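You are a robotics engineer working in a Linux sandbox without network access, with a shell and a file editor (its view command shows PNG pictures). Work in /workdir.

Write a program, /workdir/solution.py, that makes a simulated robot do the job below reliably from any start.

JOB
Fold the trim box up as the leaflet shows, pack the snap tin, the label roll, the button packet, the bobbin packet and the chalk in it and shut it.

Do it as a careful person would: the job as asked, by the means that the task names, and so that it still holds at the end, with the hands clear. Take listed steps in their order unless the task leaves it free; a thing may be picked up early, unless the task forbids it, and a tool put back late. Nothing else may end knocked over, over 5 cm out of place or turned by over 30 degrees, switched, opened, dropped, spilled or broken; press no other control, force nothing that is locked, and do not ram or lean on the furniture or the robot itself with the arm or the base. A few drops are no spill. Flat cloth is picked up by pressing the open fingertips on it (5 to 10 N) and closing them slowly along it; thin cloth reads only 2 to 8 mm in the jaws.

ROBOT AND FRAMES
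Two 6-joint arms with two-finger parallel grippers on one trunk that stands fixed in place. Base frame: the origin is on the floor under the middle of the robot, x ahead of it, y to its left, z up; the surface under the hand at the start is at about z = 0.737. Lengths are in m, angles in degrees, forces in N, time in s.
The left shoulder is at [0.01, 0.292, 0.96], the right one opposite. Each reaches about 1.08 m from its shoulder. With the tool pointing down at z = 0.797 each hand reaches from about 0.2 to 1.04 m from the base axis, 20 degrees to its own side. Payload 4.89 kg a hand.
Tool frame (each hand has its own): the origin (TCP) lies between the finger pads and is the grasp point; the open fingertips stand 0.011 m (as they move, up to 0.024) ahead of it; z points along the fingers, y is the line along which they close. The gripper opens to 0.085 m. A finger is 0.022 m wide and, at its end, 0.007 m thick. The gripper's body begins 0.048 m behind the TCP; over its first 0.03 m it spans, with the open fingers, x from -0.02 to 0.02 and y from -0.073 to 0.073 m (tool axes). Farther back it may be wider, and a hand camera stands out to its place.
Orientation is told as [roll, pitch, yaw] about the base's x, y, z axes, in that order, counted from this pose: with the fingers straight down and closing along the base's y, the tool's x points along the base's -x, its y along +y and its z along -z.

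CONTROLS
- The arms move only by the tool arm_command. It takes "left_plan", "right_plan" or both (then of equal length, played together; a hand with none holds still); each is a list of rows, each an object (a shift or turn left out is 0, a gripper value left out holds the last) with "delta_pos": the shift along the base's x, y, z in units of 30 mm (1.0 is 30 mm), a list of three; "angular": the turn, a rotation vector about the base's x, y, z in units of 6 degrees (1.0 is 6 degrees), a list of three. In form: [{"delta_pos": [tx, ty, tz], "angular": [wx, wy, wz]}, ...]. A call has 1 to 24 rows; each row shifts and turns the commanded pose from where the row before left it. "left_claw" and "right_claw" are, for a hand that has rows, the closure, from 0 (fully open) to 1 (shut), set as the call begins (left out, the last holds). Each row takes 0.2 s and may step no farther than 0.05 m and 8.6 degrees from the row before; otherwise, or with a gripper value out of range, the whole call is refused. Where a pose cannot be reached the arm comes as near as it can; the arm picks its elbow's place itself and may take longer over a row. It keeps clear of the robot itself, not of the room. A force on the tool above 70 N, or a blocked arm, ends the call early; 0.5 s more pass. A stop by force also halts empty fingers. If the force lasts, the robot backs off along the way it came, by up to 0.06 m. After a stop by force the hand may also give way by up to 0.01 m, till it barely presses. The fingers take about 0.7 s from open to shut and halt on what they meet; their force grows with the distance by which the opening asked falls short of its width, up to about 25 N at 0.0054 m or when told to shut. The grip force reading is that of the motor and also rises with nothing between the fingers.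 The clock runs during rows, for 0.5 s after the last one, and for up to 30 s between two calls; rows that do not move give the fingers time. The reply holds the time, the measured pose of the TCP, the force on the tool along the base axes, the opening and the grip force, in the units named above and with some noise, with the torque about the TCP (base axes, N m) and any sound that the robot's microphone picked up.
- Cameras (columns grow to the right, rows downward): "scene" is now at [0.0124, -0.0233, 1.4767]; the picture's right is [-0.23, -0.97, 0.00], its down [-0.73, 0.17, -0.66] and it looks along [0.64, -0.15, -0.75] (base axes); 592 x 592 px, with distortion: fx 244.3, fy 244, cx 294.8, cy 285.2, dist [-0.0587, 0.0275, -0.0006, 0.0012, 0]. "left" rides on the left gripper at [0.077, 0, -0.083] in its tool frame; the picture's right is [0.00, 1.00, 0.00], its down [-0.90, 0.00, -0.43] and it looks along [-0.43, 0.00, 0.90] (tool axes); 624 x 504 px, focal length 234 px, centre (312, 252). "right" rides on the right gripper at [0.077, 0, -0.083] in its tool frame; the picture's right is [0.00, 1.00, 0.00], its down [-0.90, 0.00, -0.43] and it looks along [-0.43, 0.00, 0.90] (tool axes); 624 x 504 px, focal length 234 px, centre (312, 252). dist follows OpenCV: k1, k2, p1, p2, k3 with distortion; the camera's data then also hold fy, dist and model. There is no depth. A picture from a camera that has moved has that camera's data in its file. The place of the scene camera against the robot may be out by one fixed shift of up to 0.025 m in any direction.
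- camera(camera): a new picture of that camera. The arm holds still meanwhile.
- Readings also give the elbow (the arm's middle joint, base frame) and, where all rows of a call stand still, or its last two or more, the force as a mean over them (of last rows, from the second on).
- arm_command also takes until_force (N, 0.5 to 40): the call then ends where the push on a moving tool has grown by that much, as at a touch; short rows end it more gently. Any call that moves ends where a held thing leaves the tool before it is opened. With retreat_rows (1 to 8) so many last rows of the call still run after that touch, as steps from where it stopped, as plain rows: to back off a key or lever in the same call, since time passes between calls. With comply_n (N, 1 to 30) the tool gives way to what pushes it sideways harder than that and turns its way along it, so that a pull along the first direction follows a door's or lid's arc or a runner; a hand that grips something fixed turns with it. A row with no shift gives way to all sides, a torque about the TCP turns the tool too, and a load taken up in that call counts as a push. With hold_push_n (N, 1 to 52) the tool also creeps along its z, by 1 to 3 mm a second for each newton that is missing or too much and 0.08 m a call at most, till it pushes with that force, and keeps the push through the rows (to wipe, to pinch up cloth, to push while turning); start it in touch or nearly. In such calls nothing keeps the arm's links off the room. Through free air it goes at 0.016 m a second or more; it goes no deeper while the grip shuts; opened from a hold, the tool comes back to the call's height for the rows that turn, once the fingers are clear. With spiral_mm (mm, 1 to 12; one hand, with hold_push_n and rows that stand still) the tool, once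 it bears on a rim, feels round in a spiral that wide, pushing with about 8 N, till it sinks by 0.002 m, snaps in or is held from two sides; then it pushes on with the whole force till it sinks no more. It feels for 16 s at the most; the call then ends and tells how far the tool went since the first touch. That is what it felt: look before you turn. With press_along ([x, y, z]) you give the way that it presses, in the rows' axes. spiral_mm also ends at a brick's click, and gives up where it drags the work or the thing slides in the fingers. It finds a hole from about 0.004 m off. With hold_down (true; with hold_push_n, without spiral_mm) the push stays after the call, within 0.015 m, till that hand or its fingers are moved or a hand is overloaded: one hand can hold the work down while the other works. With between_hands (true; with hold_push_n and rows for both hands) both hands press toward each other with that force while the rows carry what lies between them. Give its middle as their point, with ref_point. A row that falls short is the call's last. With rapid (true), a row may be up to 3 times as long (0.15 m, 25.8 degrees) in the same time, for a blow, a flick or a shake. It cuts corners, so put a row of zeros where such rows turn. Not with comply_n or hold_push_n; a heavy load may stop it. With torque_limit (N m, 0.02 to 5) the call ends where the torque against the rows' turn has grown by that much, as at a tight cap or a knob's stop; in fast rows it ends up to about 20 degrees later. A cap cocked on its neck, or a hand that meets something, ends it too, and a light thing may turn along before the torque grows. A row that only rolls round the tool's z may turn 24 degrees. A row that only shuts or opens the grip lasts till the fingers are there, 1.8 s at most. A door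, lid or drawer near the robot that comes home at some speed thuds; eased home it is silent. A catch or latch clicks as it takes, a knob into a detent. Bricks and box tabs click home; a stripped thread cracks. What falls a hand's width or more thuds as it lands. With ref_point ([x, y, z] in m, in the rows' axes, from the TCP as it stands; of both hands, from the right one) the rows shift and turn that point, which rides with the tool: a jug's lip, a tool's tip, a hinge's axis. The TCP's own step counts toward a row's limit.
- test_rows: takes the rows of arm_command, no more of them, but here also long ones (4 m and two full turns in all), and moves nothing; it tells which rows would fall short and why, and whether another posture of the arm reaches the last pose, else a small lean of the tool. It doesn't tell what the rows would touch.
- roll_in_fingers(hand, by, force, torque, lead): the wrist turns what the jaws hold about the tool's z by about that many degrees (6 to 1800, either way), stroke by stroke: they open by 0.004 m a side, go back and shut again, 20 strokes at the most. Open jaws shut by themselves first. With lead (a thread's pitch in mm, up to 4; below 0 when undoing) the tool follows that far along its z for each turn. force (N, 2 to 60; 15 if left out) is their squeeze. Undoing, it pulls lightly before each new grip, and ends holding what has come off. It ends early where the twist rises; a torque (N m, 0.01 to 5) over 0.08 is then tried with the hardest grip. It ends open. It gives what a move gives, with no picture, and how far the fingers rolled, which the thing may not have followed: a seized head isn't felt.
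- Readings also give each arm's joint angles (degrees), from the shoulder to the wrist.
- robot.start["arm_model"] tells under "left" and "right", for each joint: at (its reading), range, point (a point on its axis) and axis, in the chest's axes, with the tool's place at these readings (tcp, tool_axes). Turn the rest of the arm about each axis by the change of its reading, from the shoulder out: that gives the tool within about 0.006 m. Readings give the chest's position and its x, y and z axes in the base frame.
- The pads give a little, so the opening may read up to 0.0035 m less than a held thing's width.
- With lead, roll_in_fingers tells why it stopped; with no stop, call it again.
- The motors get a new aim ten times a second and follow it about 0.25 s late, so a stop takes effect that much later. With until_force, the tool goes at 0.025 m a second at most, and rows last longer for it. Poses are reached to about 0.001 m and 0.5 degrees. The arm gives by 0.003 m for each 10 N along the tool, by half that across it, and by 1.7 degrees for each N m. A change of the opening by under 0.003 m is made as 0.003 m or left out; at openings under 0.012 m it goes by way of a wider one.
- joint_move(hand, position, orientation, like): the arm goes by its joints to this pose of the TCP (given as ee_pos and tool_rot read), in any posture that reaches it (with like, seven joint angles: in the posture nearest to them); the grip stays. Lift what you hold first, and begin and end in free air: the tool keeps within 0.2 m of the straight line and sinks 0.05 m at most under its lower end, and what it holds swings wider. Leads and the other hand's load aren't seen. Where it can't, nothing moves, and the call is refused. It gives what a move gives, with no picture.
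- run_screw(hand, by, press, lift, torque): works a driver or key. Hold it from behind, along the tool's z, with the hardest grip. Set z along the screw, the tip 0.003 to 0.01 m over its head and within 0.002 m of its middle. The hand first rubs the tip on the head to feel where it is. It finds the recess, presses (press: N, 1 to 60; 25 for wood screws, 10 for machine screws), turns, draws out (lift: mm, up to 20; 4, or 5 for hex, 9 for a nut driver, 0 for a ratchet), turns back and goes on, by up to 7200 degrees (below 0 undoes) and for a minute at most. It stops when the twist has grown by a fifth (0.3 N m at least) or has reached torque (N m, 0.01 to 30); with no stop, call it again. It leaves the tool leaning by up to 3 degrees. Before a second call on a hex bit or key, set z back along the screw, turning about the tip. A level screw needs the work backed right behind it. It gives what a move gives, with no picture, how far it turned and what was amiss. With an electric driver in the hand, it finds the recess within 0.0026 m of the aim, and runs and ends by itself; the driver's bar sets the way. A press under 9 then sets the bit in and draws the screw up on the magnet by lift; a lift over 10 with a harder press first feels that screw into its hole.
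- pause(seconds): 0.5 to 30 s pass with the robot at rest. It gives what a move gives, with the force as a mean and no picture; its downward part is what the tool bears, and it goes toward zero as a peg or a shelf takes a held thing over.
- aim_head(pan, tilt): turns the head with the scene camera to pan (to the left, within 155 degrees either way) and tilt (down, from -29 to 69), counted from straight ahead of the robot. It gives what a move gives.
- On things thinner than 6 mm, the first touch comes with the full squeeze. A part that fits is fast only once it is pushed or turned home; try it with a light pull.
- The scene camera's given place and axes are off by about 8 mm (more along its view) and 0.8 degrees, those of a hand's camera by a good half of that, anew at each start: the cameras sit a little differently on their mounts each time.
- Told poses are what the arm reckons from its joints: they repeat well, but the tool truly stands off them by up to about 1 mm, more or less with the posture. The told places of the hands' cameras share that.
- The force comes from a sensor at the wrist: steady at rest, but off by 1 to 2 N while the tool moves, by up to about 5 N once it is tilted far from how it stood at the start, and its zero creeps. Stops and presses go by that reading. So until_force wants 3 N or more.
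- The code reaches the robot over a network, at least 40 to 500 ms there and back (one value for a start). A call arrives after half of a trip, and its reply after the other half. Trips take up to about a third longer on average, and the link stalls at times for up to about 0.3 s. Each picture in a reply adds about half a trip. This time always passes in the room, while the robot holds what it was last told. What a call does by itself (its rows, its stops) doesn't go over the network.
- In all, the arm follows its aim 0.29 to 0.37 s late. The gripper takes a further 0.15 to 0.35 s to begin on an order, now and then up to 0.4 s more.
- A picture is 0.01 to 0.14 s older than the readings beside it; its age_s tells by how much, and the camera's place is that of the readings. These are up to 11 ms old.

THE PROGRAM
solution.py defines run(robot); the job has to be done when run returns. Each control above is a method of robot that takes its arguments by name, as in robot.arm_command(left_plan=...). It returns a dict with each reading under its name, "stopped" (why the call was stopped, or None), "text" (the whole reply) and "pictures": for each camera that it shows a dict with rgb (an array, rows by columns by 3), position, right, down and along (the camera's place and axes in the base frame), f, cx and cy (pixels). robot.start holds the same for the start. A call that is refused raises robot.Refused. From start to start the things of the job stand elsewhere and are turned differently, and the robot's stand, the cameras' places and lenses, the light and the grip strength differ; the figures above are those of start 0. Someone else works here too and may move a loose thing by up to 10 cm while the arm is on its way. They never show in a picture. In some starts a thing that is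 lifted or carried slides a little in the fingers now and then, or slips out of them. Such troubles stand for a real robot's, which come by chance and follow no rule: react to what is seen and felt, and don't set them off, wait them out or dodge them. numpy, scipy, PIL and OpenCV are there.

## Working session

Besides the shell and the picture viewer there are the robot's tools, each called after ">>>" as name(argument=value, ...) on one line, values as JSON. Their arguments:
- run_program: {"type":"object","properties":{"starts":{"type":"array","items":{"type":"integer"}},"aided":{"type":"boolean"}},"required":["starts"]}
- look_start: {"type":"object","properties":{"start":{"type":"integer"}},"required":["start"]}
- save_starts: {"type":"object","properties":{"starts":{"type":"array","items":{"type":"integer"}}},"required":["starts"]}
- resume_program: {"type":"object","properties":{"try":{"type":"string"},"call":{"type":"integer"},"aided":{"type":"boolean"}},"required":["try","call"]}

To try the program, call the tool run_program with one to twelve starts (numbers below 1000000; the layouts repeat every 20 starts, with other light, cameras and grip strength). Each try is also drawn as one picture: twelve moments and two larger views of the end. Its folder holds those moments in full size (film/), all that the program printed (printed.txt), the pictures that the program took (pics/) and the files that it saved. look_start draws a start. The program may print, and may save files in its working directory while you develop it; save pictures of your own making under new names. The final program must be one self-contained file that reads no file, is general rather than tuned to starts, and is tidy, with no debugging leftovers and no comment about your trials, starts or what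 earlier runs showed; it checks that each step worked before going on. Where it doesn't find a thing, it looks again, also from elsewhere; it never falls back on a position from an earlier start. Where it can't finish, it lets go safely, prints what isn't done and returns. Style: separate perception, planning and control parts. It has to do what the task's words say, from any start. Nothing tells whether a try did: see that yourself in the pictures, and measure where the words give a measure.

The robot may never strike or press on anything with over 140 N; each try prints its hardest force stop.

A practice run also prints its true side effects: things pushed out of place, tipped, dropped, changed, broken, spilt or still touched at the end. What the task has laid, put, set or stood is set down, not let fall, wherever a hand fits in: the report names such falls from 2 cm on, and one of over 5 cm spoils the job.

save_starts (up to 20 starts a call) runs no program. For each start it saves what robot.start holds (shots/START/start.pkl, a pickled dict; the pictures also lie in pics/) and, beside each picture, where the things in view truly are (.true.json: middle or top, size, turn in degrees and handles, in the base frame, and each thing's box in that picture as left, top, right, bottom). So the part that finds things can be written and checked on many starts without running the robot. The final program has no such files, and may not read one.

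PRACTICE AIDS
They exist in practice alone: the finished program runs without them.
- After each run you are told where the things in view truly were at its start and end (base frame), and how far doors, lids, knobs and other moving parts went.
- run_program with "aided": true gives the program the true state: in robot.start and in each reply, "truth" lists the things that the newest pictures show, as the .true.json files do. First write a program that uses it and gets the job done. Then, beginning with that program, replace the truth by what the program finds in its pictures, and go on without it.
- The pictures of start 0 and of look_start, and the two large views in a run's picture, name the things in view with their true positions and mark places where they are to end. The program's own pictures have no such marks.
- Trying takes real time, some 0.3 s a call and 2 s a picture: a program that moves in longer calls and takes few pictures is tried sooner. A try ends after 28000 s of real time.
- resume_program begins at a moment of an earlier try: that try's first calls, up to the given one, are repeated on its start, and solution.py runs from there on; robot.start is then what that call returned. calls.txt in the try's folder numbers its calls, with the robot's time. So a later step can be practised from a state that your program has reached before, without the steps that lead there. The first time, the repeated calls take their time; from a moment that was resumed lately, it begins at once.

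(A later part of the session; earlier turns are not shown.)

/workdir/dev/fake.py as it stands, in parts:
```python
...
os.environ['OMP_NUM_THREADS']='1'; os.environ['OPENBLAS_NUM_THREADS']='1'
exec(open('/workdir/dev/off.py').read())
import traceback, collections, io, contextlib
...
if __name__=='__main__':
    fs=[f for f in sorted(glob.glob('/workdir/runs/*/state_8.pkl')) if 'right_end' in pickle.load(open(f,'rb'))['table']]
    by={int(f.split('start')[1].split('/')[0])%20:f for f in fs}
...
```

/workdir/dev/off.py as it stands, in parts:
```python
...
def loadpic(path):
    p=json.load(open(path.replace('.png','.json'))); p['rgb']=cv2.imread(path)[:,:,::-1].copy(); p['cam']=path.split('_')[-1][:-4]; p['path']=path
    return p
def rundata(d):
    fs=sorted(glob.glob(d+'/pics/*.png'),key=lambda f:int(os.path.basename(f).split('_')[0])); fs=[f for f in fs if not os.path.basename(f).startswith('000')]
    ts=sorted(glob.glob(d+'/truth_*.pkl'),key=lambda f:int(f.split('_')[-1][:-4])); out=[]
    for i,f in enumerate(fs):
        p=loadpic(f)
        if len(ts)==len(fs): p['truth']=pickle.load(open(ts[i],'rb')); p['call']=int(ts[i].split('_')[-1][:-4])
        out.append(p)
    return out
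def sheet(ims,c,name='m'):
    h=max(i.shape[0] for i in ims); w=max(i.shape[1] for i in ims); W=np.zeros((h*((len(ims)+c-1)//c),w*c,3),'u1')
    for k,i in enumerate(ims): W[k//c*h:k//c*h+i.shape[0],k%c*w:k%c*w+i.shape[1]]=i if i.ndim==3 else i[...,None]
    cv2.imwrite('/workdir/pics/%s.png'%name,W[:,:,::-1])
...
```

```bash
cd /workdir && cat > /tmp/v.py <<'E'
exec(open('/workdir/dev/off.py').read())
d=sys.argv[1]; lo=int(sys.argv[2]); hi=int(sys.argv[3])
fs=sorted(glob.glob('/workdir/runs/'+d+'/pics/*.png'),key=lambda f:int(os.path.basename(f).split('_')[0]))
ims=[]
for f in fs:
    n=int(os.path.basename(f).split('_')[0])
    if lo<=n<=hi:
        a=cv2.resize(loadpic(f)['rgb'],(390,315),interpolation=cv2.INTER_AREA)
        cv2.putText(a,os.path.basename(f),(2,14),0,.5,(255,255,0),1); ims.append(a)
sheet(ims,4)
E
python3 /tmp/v.py 080_start6115 379 486; sed -n 335,440p runs/080_start6115/calls.txt | tr '\n' ';'; ls src; wc -l src/*
```

```text
335 669.7 s arm_command;336 672.2 s arm_command;337 673.9 s arm_command;338 675.7 s arm_command;339 677.2 s pause;340 677.5 s camera;341 679.5 s arm_command;342 680.9 s pause;343 681.2 s camera;344 683.1 s arm_command;345 685.3 s arm_command;346 687.8 s arm_command;347 693.8 s arm_command;348 699.3 s arm_command;349 703.3 s arm_command;350 705.0 s arm_command;351 706.8 s arm_command;352 708.2 s pause;353 708.5 s camera;354 713.1 s arm_command;355 714.5 s pause;356 717.9 s arm_command;357 719.3 s pause;358 719.6 s camera;359 721.6 s arm_command;360 723.7 s arm_command;361 726.2 s arm_command;362 731.0 s arm_command;363 735.0 s arm_command;364 736.8 s arm_command;365 738.5 s arm_command;366 740.0 s pause;367 740.3 s camera;368 745.2 s arm_command;369 746.6 s pause;370 750.8 s arm_command;371 752.2 s pause;372 752.5 s camera;373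 754.5 s arm_command;374 756.6 s arm_command;375 759.1 s arm_command;376 765.2 s arm_command;377 770.9 s arm_command;378 772.2 s arm_command;379 776.0 s arm_command;380 777.8 s arm_command;381 779.8 s arm_command;382 781.2 s pause;383 781.4 s camera;384 784.8 s arm_command;385 786.2 s pause;386 786.4 s camera;387 788.4 s arm_command;388 790.6 s arm_command;389 793.1 s arm_command;390 797.2 s arm_command;391 799.0 s arm_command;392 800.5 s pause;393 800.8 s camera;394 802.5 s arm_command;395 804.0 s pause;396 804.3 s camera;397 806.2 s arm_command;398 808.5 s arm_command;399 811.0 s arm_command;400 817.0 s arm_command;401 821.7 s arm_command;402 825.6 s arm_command;403 827.4 s arm_command;404 829.2 s arm_command;405 830.6 s pause;406 830.9 s camera;407 833.3 s arm_command;408 834.7 s pause;409 835.0 s camera;410 837.0 s arm_command;411 839.2 s arm_command;412 842.0 s arm_command;413 847.7 s arm_command;414 849.4 s arm_command;415 853.1 s arm_command;416 854.9 s arm_command;417 856.7 s arm_command;418 858.1 s pause;419 858.5 s camera;420 860.6 s arm_command;421 862.0 s pause;422 862.3 s camera;423 864.3 s arm_command;424 866.5 s arm_command;425 869.0 s arm_command;426 874.9 s arm_command;427 880.7 s arm_command;428 884.6 s arm_command;429 886.4 s arm_command;430 888.2 s arm_command;431 889.6 s pause;432 889.9 s camera;433 895.0 s arm_command;434 896.4 s pause;435 896.7 s camera;436 900.8 s arm_command;437 902.2 s pause;438 902.5 s camera;439 903.0 s camera;440 904.8 s arm_command;# NOTES (dev)
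1_base.py
1b_models.py
2_see.py
2b_see.py
2c_see.py
3_plan.py
4_control.py
5_skills.py
6_job.py
dev.py
devrun.py
   81 src/1_base.py
  142 src/1b_models.py
  245 src/2_see.py
   99 src/2b_see.py
   32 src/2c_see.py
  214 src/3_plan.py
  178 src/4_control.py
  326 src/5_skills.py
  611 src/6_job.py
  122 src/dev.py
    0 src/devrun.py
 2050 total
```

View /workdir/pics/m.png

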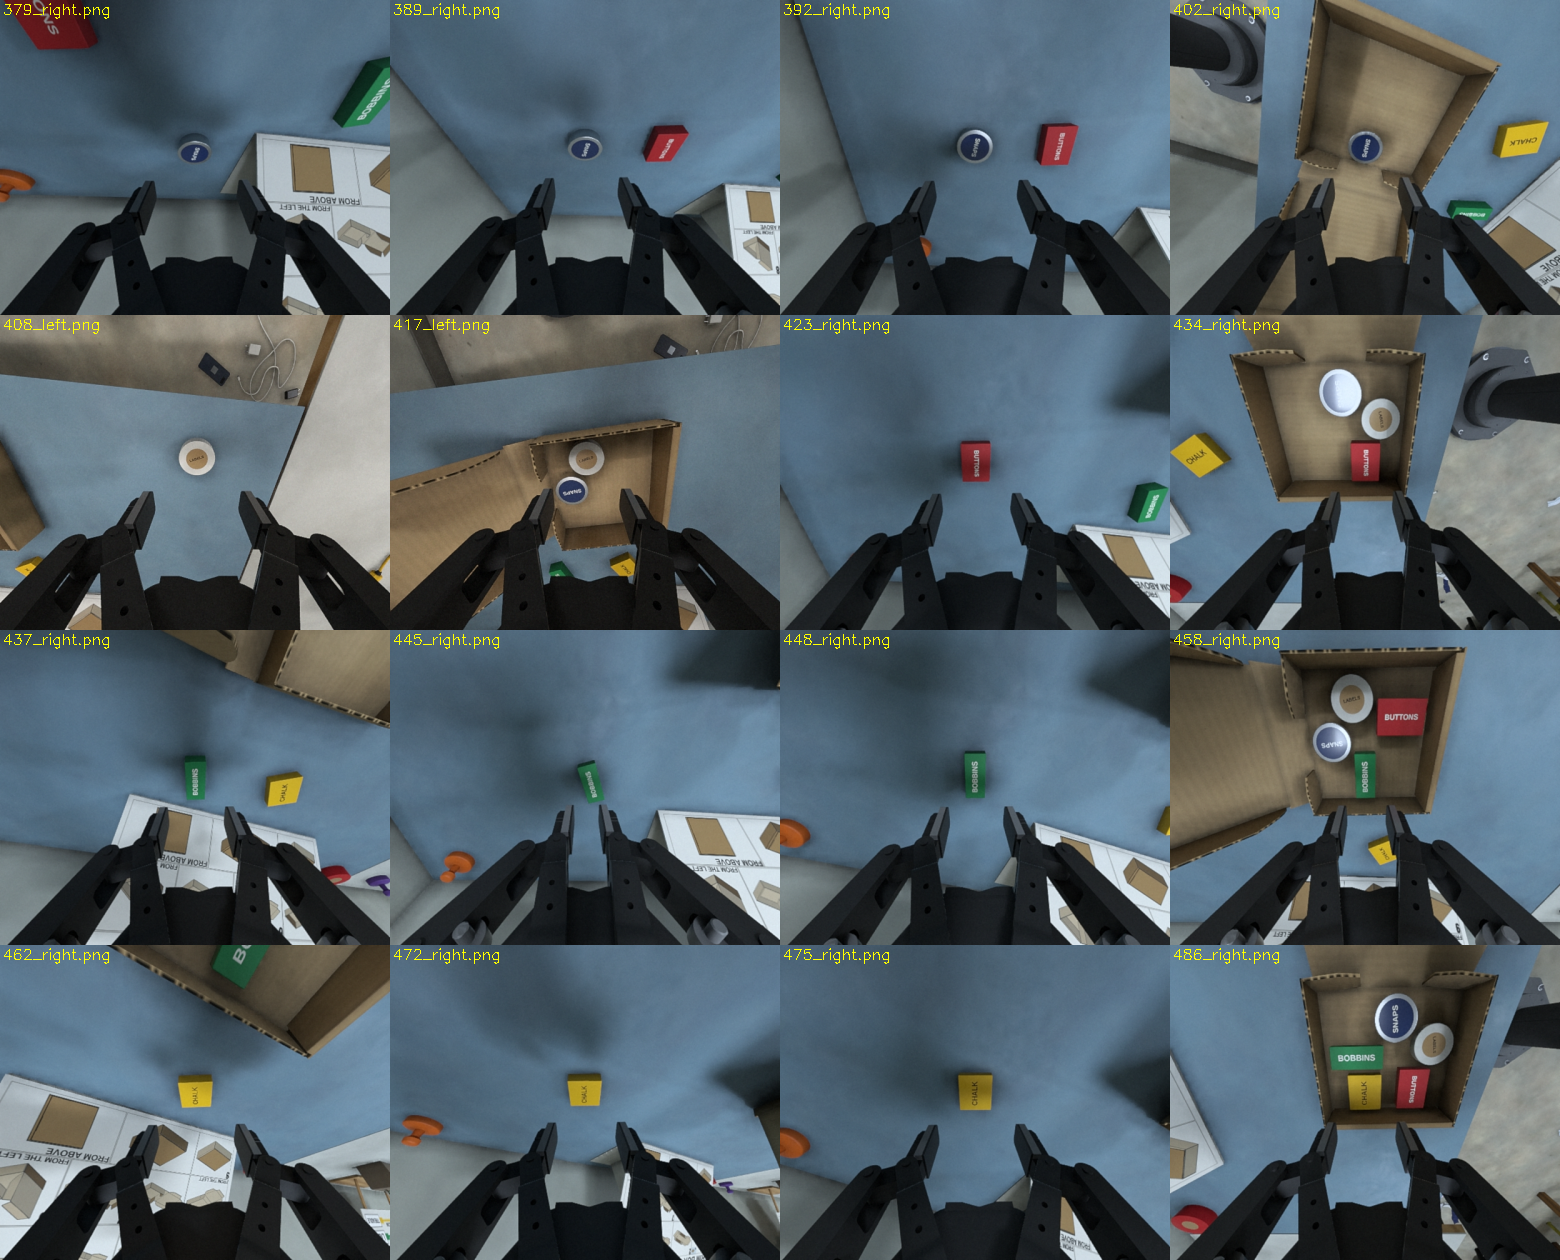

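```bash
cd /workdir && ls runs/076_start5015/pics | grep png | tr '\n' ' '; python3 /tmp/v.py 076_start5015 375 495; grep -n "def pick\|def park\|def carry\|def pack\|def put\|def grasp\|class Grasp\|class Packer\|^class " solution.py
```

```text
000_left.png 000_right.png 000_scene.png 005_scene.png 009_left.png 010_right.png 014_left.png 015_right.png 019_left.png 020_right.png 025_left.png 026_right.png 038_scene.png 042_right.png 054_right.png 058_left.png 059_right.png 070_left.png 071_right.png 076_left.png 103_left.png 104_right.png 108_left.png 133_left.png 134_right.png 139_left.png 142_left.png 155_left.png 156_right.png 159_left.png 165_left.png 214_left.png 224_left.png 225_right.png 230_right.png 243_left.png 244_right.png 247_right.png 254_right.png 280_left.png 281_right.png 286_right.png 312_left.png 313_right.png 318_right.png 341_left.png 342_right.png 346_right.png 360_left.png 361_right.png 373_left.png 374_right.png 379_right.png 389_right.png 392_right.png 399_right.png 402_right.png 413_right.png 418_left.png 428_left.png 433_right.png 445_right.png 448_right.png 457_right.png 460_right.png 471_right.png 474_right.png 484_right.png 488_right.png 498_right.png 501_scene.png 504_left.png 505_right.png 508_left.png 520_left.png 536_left.png 537_right.png 540_left.png 60:class Frame:
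152:class Thing(namedtuple("Thing", "kind place yaw")):
178:class Arm:
257:class View:
305:class Box(dict):
532:class Table:
616:class Grasp(namedtuple("Grasp", "hand tip axes width")):
703:def grasps_of(thing, hands, leans):
815:class Interrupted(Exception):
819:class Unfinished(Exception):
823:class Hand:
909:class Rig:
990:class Crease(namedtuple("Crease", "point inward length")):
1303:class Workplace:
1334:    def park(self, *hands):
1510:class Carrier:
1535:    def pick(self, kind, grasp):
1557:    def carry(self, kind, grasp, target):
1609:    def pack(self, kind):
1629:class Job:
1823:    def pack(self):
```

View /workdir/pics/m.png

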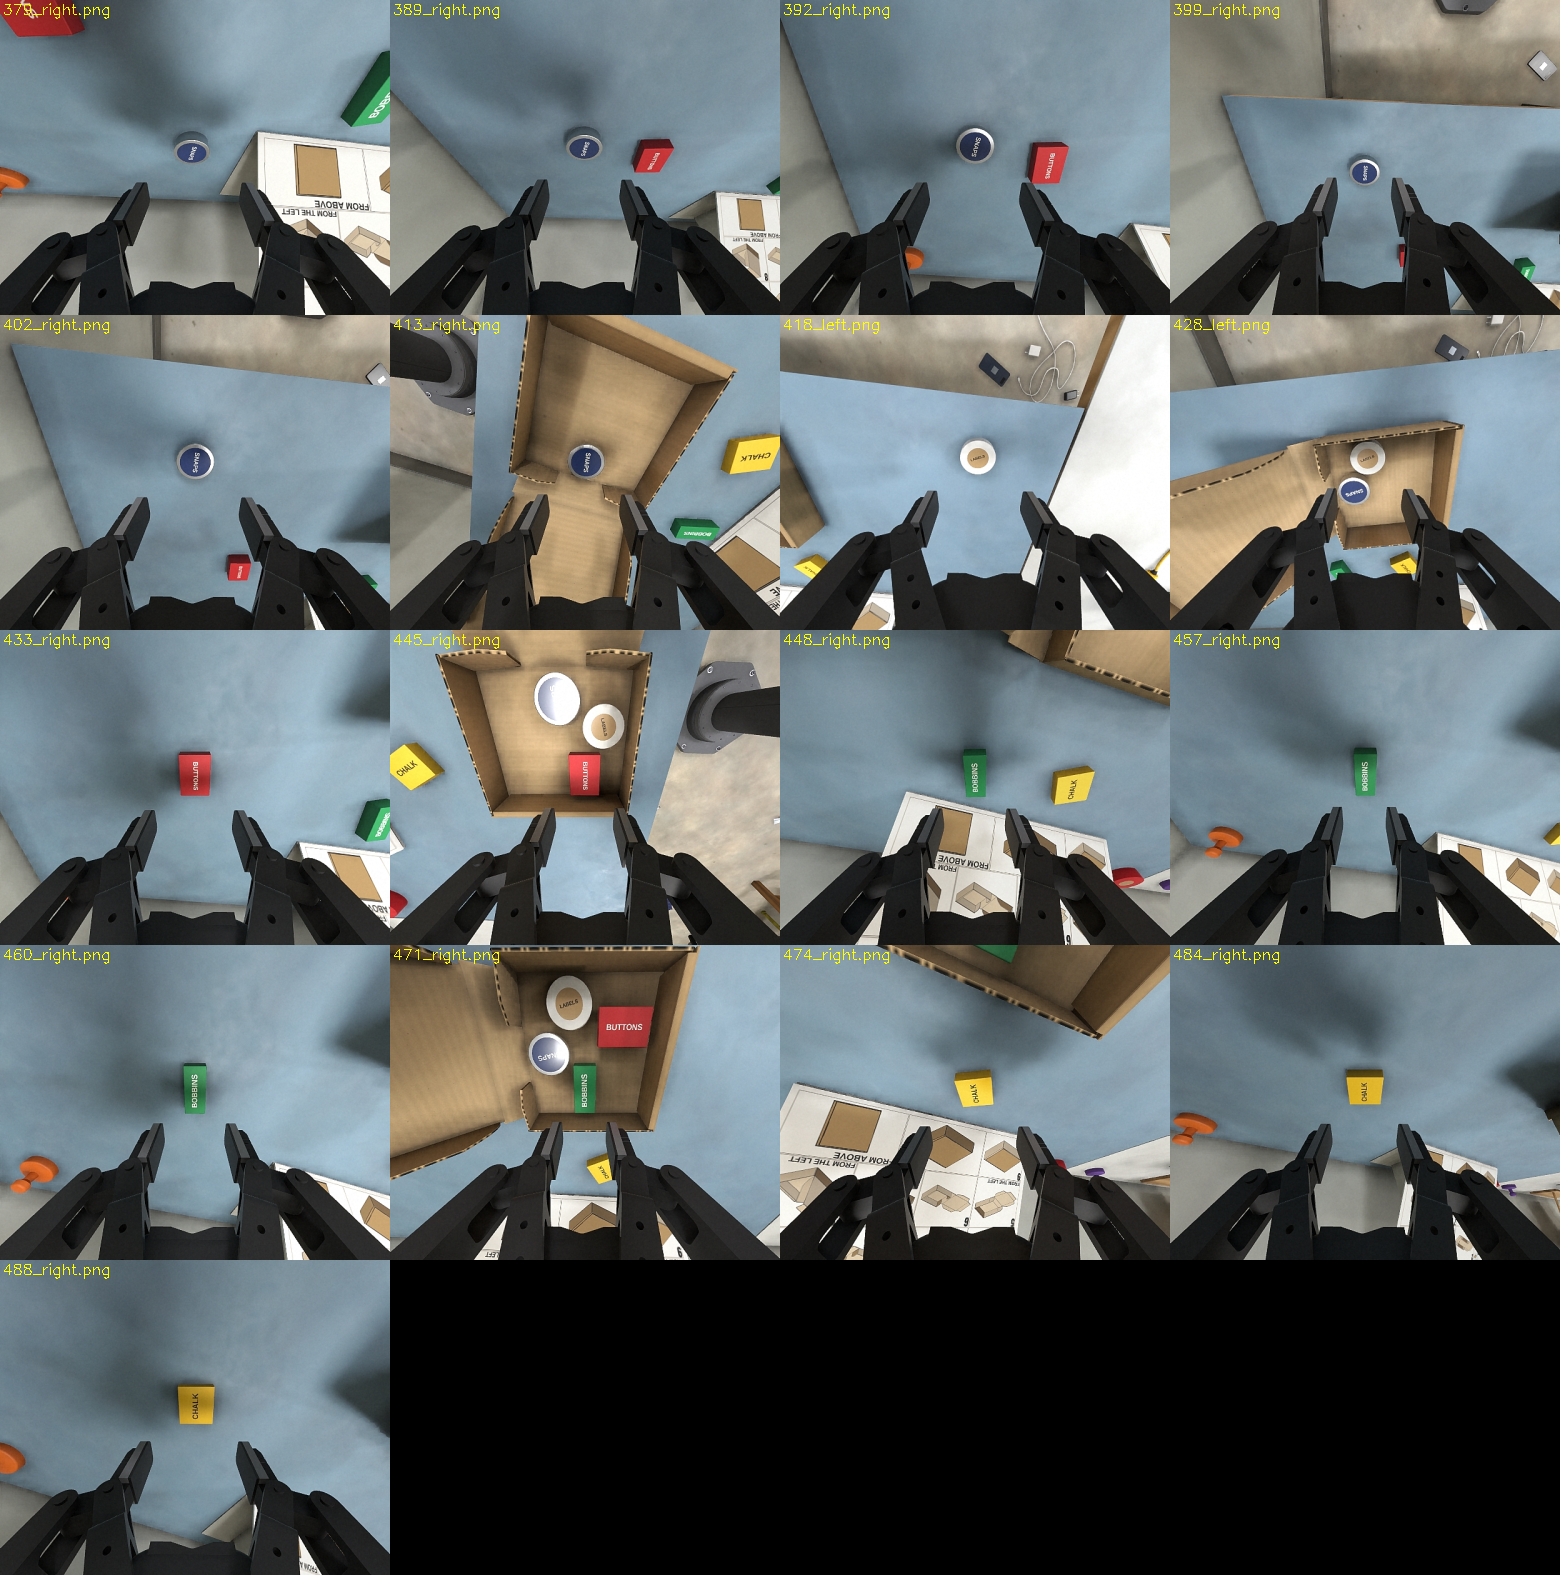

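```bash
cd /workdir; python3 -m py_compile solution.py && echo compiles; grep -n -i -E "open\(|pickle|imwrite|imread|truth|#DEV|np\.(load|save)|\bstart ?[0-9]+|trial|earlier run|debug|TODO|sleep" solution.py; grep -n "^import\|^from\|print(" solution.py; sed -n 1,60p solution.py; sed -n 1505,1630p solution.py; sed -n 1815,1875p solution.py
```

```text
compiles
7:from collections import namedtuple
8:from contextlib import suppress
9:from functools import partial
11:import cv2
12:import numpy as np
13:from scipy import ndimage
14:from scipy.spatial.transform import Rotation
1580:            print(f"Trying again: {mishap}.")
1659:                print(f"Trying again to {step.name}: {mishap}.")
1871:        print("The box is folded, packed and shut.")
1873:        print(f"Stopped: {reason}. Not done: {'; '.join(step.name for step in steps)}.")
"""Fold the trim box, pack the five things into it and shut it.

Lengths are in mm, angles in degrees and forces in N. The box frame lies on the table under the
middle of the box's base: x runs across the box away from the robot, y from the front wall to the
lid. The parts of the file are: geometry, models, perception, planning, control, skills, the job.
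"""
from collections import namedtuple
from contextlib import suppress
from functools import partial

import cv2
import numpy as np
from scipy import ndimage
from scipy.spatial.transform import Rotation


# ======================================================================================= geometry

X, Y, Z = np.eye(3)


def vec(*values):
    return np.array(values, float)


def sind(angle):
    return np.sin(np.radians(angle))


def cosd(angle):
    return np.cos(np.radians(angle))


def norm(vectors):
    return np.linalg.norm(vectors, axis=-1)


def wrap(angle, period=360):
    return (angle + period / 2) % period - period / 2


def turn(rotvec):
    """The rotation matrix of a rotation vector in degrees."""
    return cv2.Rodrigues(np.radians(rotvec))[0]


def turn_between(start, end):
    return Rotation.from_matrix(end @ start.T).as_rotvec(degrees=True)


def tool(spin=0.0, lean=0.0):
    """Tool axes with the fingers down, spun about the vertical and then leant about x."""
    return turn(lean * X) @ turn(spin * Z) @ np.diag([-1.0, 1.0, -1.0])


def spin_of(axes):
    return np.degrees(np.arctan2(-axes[1, 0] - axes[0, 1], axes[1, 1] - axes[0, 0]))


class Frame:
            if None not in angles.values():
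                break
        hand.go(start)


class Carrier:
    """Moves things: out of the way of the folding, and into the box."""

    def __init__(self, place):
        self.place, self.rig = place, place.rig

    def travel(self, hand, goal, load=None, opening=None):
        place, self.rig.frame = self.place, BASE
        way = choose_route(hand.arm, (hand.aim, hand.axes), goal, place.obstacles(load), place.box.frame,
                           place.table, load)
        hand.go(*way, opening=opening, step=25 if load else 40)

    def look_at(self, kind, grasp):
        """Hover over a thing and see it from close by. Returns the grasp corrected to it."""
        place, hand, before = self.place, grasp.hand, self.place.things[kind]
        place.park(*[other for other in self.rig.hands if other is not hand])
        self.travel(hand, grasp.hover(), opening=min(grasp.width + 20, OPEN))
        if norm(hand.aim - grasp.hover()[0]) > 5:
            hand.go(grasp.hover())
        place.follow(hand, kind)
        thing = place.things[kind]
        shift, spin = thing.place - before.place, wrap(thing.yaw - before.yaw, 180)
        grasp = grasp._replace(tip=grasp.tip + shift, axes=turn(spin * Z) @ grasp.axes)
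        return grasp if norm(shift) < 15 and abs(spin) < 20 and grasp.slack() > 0 else None

    def pick(self, kind, grasp):
        hand, along = grasp.hand, grasp.axes[:, 2]
        hand.go((grasp.tip - 60 * along, grasp.axes), grasp.tip - 28 * along, step=25)
        if not hand.go(grasp.tip, step=5, until_force=8) and norm(hand.tip - grasp.tip) > 5:
            raise Interrupted(f"the fingers met something beside the {kind.name}")
        hand.grip(grasp.width - 7)
        if abs(hand.width - grasp.width + 1) > 4:
            hand.grip(min(grasp.width + 20, OPEN))
            raise Interrupted(f"the {kind.name} is not in the fingers")

    def lower(self, kind, target):
        """Carry the held thing to the target and lower it till it touches down."""
        hand = target.hand
        self.travel(hand, (target.tip, target.axes), load=kind)
        if hand.aim[2] > target.tip[2] + 70:
            hand.go(target.tip + 60 * Z, step=25)
        if not hand.holding:
            raise Interrupted(f"the {kind.name} slipped out of the fingers")
        hand.go(target.tip - 4 * Z, step=5, until_force=4)
        if hand.tip[2] > target.tip[2] + 12:
            raise Interrupted(f"the {kind.name} met something on its way down")

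    def carry(self, kind, grasp, target):
        """Pick a thing up with one grasp and set it down with the other, or else take it back."""
        hand, thing = grasp.hand, self.place.things[kind]
        self.pick(kind, grasp)
        try:
            self.lower(kind, target)
        except Interrupted:
            if hand.holding:
                self.lower(kind, grasp)
            raise
        hand.grip(grasp.width + 6)
        self.place.things[kind] = Thing(kind, thing.place + target.tip - grasp.tip,
                                        thing.yaw + spin_of(target.axes) - spin_of(grasp.axes))
        hand.go(target.tip - 20 * target.axes[:, 2], target.hover(), step=30)
        return self.place.follow(hand, kind)

    def attempt(self, kind, grasp, choose_target):
        """One try at moving a thing. After a mishap the hand lets go and the thing is found again."""
        try:
            seen = self.look_at(kind, grasp)
            target = seen and choose_target(seen)
            return target and self.carry(kind, seen, target)
        except Interrupted as mishap:
            print(f"Trying again: {mishap}.")
            grasp.hand.let_go(self.place.box["z"] + 1)
            grasp.hand.rise(self.place.box["z"] + 130)
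            self.rig.settle(grasp.hand)
            if self.place.note_things(self.place.view(grasp.hand.name), [kind]):
                self.place.find_things([kind])
            return None

    def any_grasp(self, kind):
        grasps = grasps_of(self.place.things[kind], self.rig.hands, (0, 12, -12, 24, -24, 36, -36))
        return choose_grasp(grasps, self.place.obstacles(kind))

    def set_aside(self, kind, goal):
        place, (grasp, _) = self.place, self.any_grasp(kind)
        if grasp is None:
            raise Unfinished(f"the {kind.name} is out of reach")
        others = [thing for thing in place.things.values() if thing.kind != kind]
        self.attempt(kind, grasp, lambda seen: choose_spot(seen, others, place.box, goal, place.table))

    def clear_way(self, goal, margin=0):
        """Move away whatever lies in the box's way or too near it. True if anything had to move."""
        for count in range(12):
            near = [kind for kind in self.place.unpacked()
                    if free_of_work(self.place.things[kind].place, self.place.box, goal) < margin]
            if not near:
                return count > 0
            self.set_aside(max(near, key=lambda kind: self.any_grasp(kind)[1]), goal)
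        raise Unfinished("the things could not be cleared from around the box")

    def pack(self, kind):
        """Lay a thing in the box. If it falls in, it is laid anew wherever the fingers can get at it."""
        place = self.place
        packed = list(filter(place.inside, place.things.values()))
        for _ in range(8):
            grasps = [grasp for grasp in grasps_of(place.things[kind], self.rig.hands, [0])
                      if grasp.width == kind.width]
            grasp, room = choose_grasp(grasps, place.obstacles(kind))
            if room > 3:
                view = self.attempt(kind, grasp, lambda seen: choose_slot(kind, seen, place.box, packed))
                if not view:
                    continue
                place.check_box(view)
            elif not place.inside(place.things[kind]):
                self.set_aside(kind, place.box)
            if place.inside(place.things[kind]):
                return
        raise Unfinished(f"the {kind.name} could not be packed")


class Job:
    """The steps of the leaflet, each one checked and, where needed, tried again."""
        swing = [behind_lid(rear, back, lid, 125, lean)
                 for back, lid, lean in ((32, 0, 50), (50, 3, 45), (70, 6, 40), (90, 9, 35))]
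        rear.go(*swing, step=15)
        self.rig.wait(3)
        rear.go(*swing[::-1], vec(0, 320, swing[0][0][2]), (vec(0, 330, 230), tool(FROM_LID, -20)), step=25)
        place.inspect(["back"], back=45)
        return place.box["back"] > 30

    def pack(self):
        place = self.place
        for kind in place.unpacked():
            self.carrier.pack(kind)
        place.park(*place.hands)
        scene = place.view("scene")
        place.inspect()
        hidden = place.note_things(place.glance(place.hands[0], vec(0, 20, 130)), KINDS, tracking=True)
        # What shows neither in the box nor on the table lies under another thing, where it was put.
        place.note_things(scene, hidden)
        return not place.unpacked()

    def shut(self):
        place, (front, rear) = self.place, self.place.hands
        if place.box.gape > 12:
            if place.box["lid"] < 50:
                hold_down(front, vec(0, -75.5, RIM), tool(FROM_FRONT, 40), 20)
            swing_lid(rear, place.box["back"], place.box["lid"])
            front.go(front.aim + 16 * Z, front.aim + 18 * Z, front.aim + vec(0, -70, 25), step=20)
            self.tuck_in()
        press_lid(front, rear)
        place.inspect(["back", "lid"], back=88, lid=92, flap=87)
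        if place.box.gape > 12:
            return False
        # Seen from over the box, a lid that stands ajar shows beyond the front wall.
        views = [place.glance(front, (vec(-50, 40, 90), tool()))]
        return coverage(views, Box(place.box, back=88, lid=92)) > coverage(views, Box(place.box, back=88, lid=84))

    def tuck_in(self):
        """Push the lid on till it is seen to gape just enough for the flap to swing in, and tuck that in."""
        place, (front, rear), pushed = self.place, self.place.hands, 63
        for _ in range(4):
            rear.go(at_hinge(rear, pushed, 6), step=4)
            place.box.update(back=90, lid=65, flap=57, **dict.fromkeys(pair("back ear"), 90))
            place.glance(front, (vec(0, -140, 150), tool(FROM_FRONT, 20)), changed=["lid"])
            if 21 < place.box.gape < 29:
                return tuck_flap(front, rear, place.box.gape, pushed)
            pushed += np.clip(place.box.gape - 25, -8, 8)
        raise Interrupted("the lid does not follow the hand")


def run(robot):
    job = Job(robot)
    steps = job.steps()
    try:
        while steps:
            job.perform(steps[0])
            steps.pop(0)
        print("The box is folded, packed and shut.")
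    except (Unfinished, Interrupted, robot.Refused) as reason:
        print(f"Stopped: {reason}. Not done: {'; '.join(step.name for step in steps)}.")
    finally:
        job.let_go()
```

```bash
cd /workdir && for d in runs/078_* runs/080_*; do cmp -s $d/solution.py solution.py && s=same || s=DIFF; echo "$d $s: $(tr '\n' '|' < $d/printed.txt | cut -c1-200)"; done
```

```text
runs/078_start5017 same: The box is folded, packed and shut.|
runs/078_start6100 same: The box is folded, packed and shut.|
runs/078_start6101 same: The box is folded, packed and shut.|
runs/078_start6102 same: The box is folded, packed and shut.|
runs/078_start6105 same: The box is folded, packed and shut.|
runs/078_start6106 same: The box is folded, packed and shut.|
runs/078_start6108 same: The box is folded, packed and shut.|
runs/078_start6109 same: The box is folded, packed and shut.|
runs/078_start6111 same: The box is folded, packed and shut.|
runs/078_start6116 same: The box is folded, packed and shut.|
runs/078_start6119 same: The box is folded, packed and shut.|
runs/080_start6103 same: Trying again: the bobbin packet is not in the fingers.|The box is folded, packed and shut.|
runs/080_start6104 same: The box is folded, packed and shut.|
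runs/080_start6107 same: The box is folded, packed and shut.|
runs/080_start6110 same: The box is folded, packed and shut.|
runs/080_start6112 same: The box is folded, packed and shut.|
runs/080_start6113 same: The box is folded, packed and shut.|
runs/080_start6114 same: The box is folded, packed and shut.|
runs/080_start6115 same: Trying again: stopped in row 16 (right hand): the held thing left the tool; the commanded pose is now the measured one.|The box is folded, packed and shut.|
runs/080_start6117 same: The box is folded, packed and shut.|
runs/080_start6118 same: The box is folded, packed and shut.|
```

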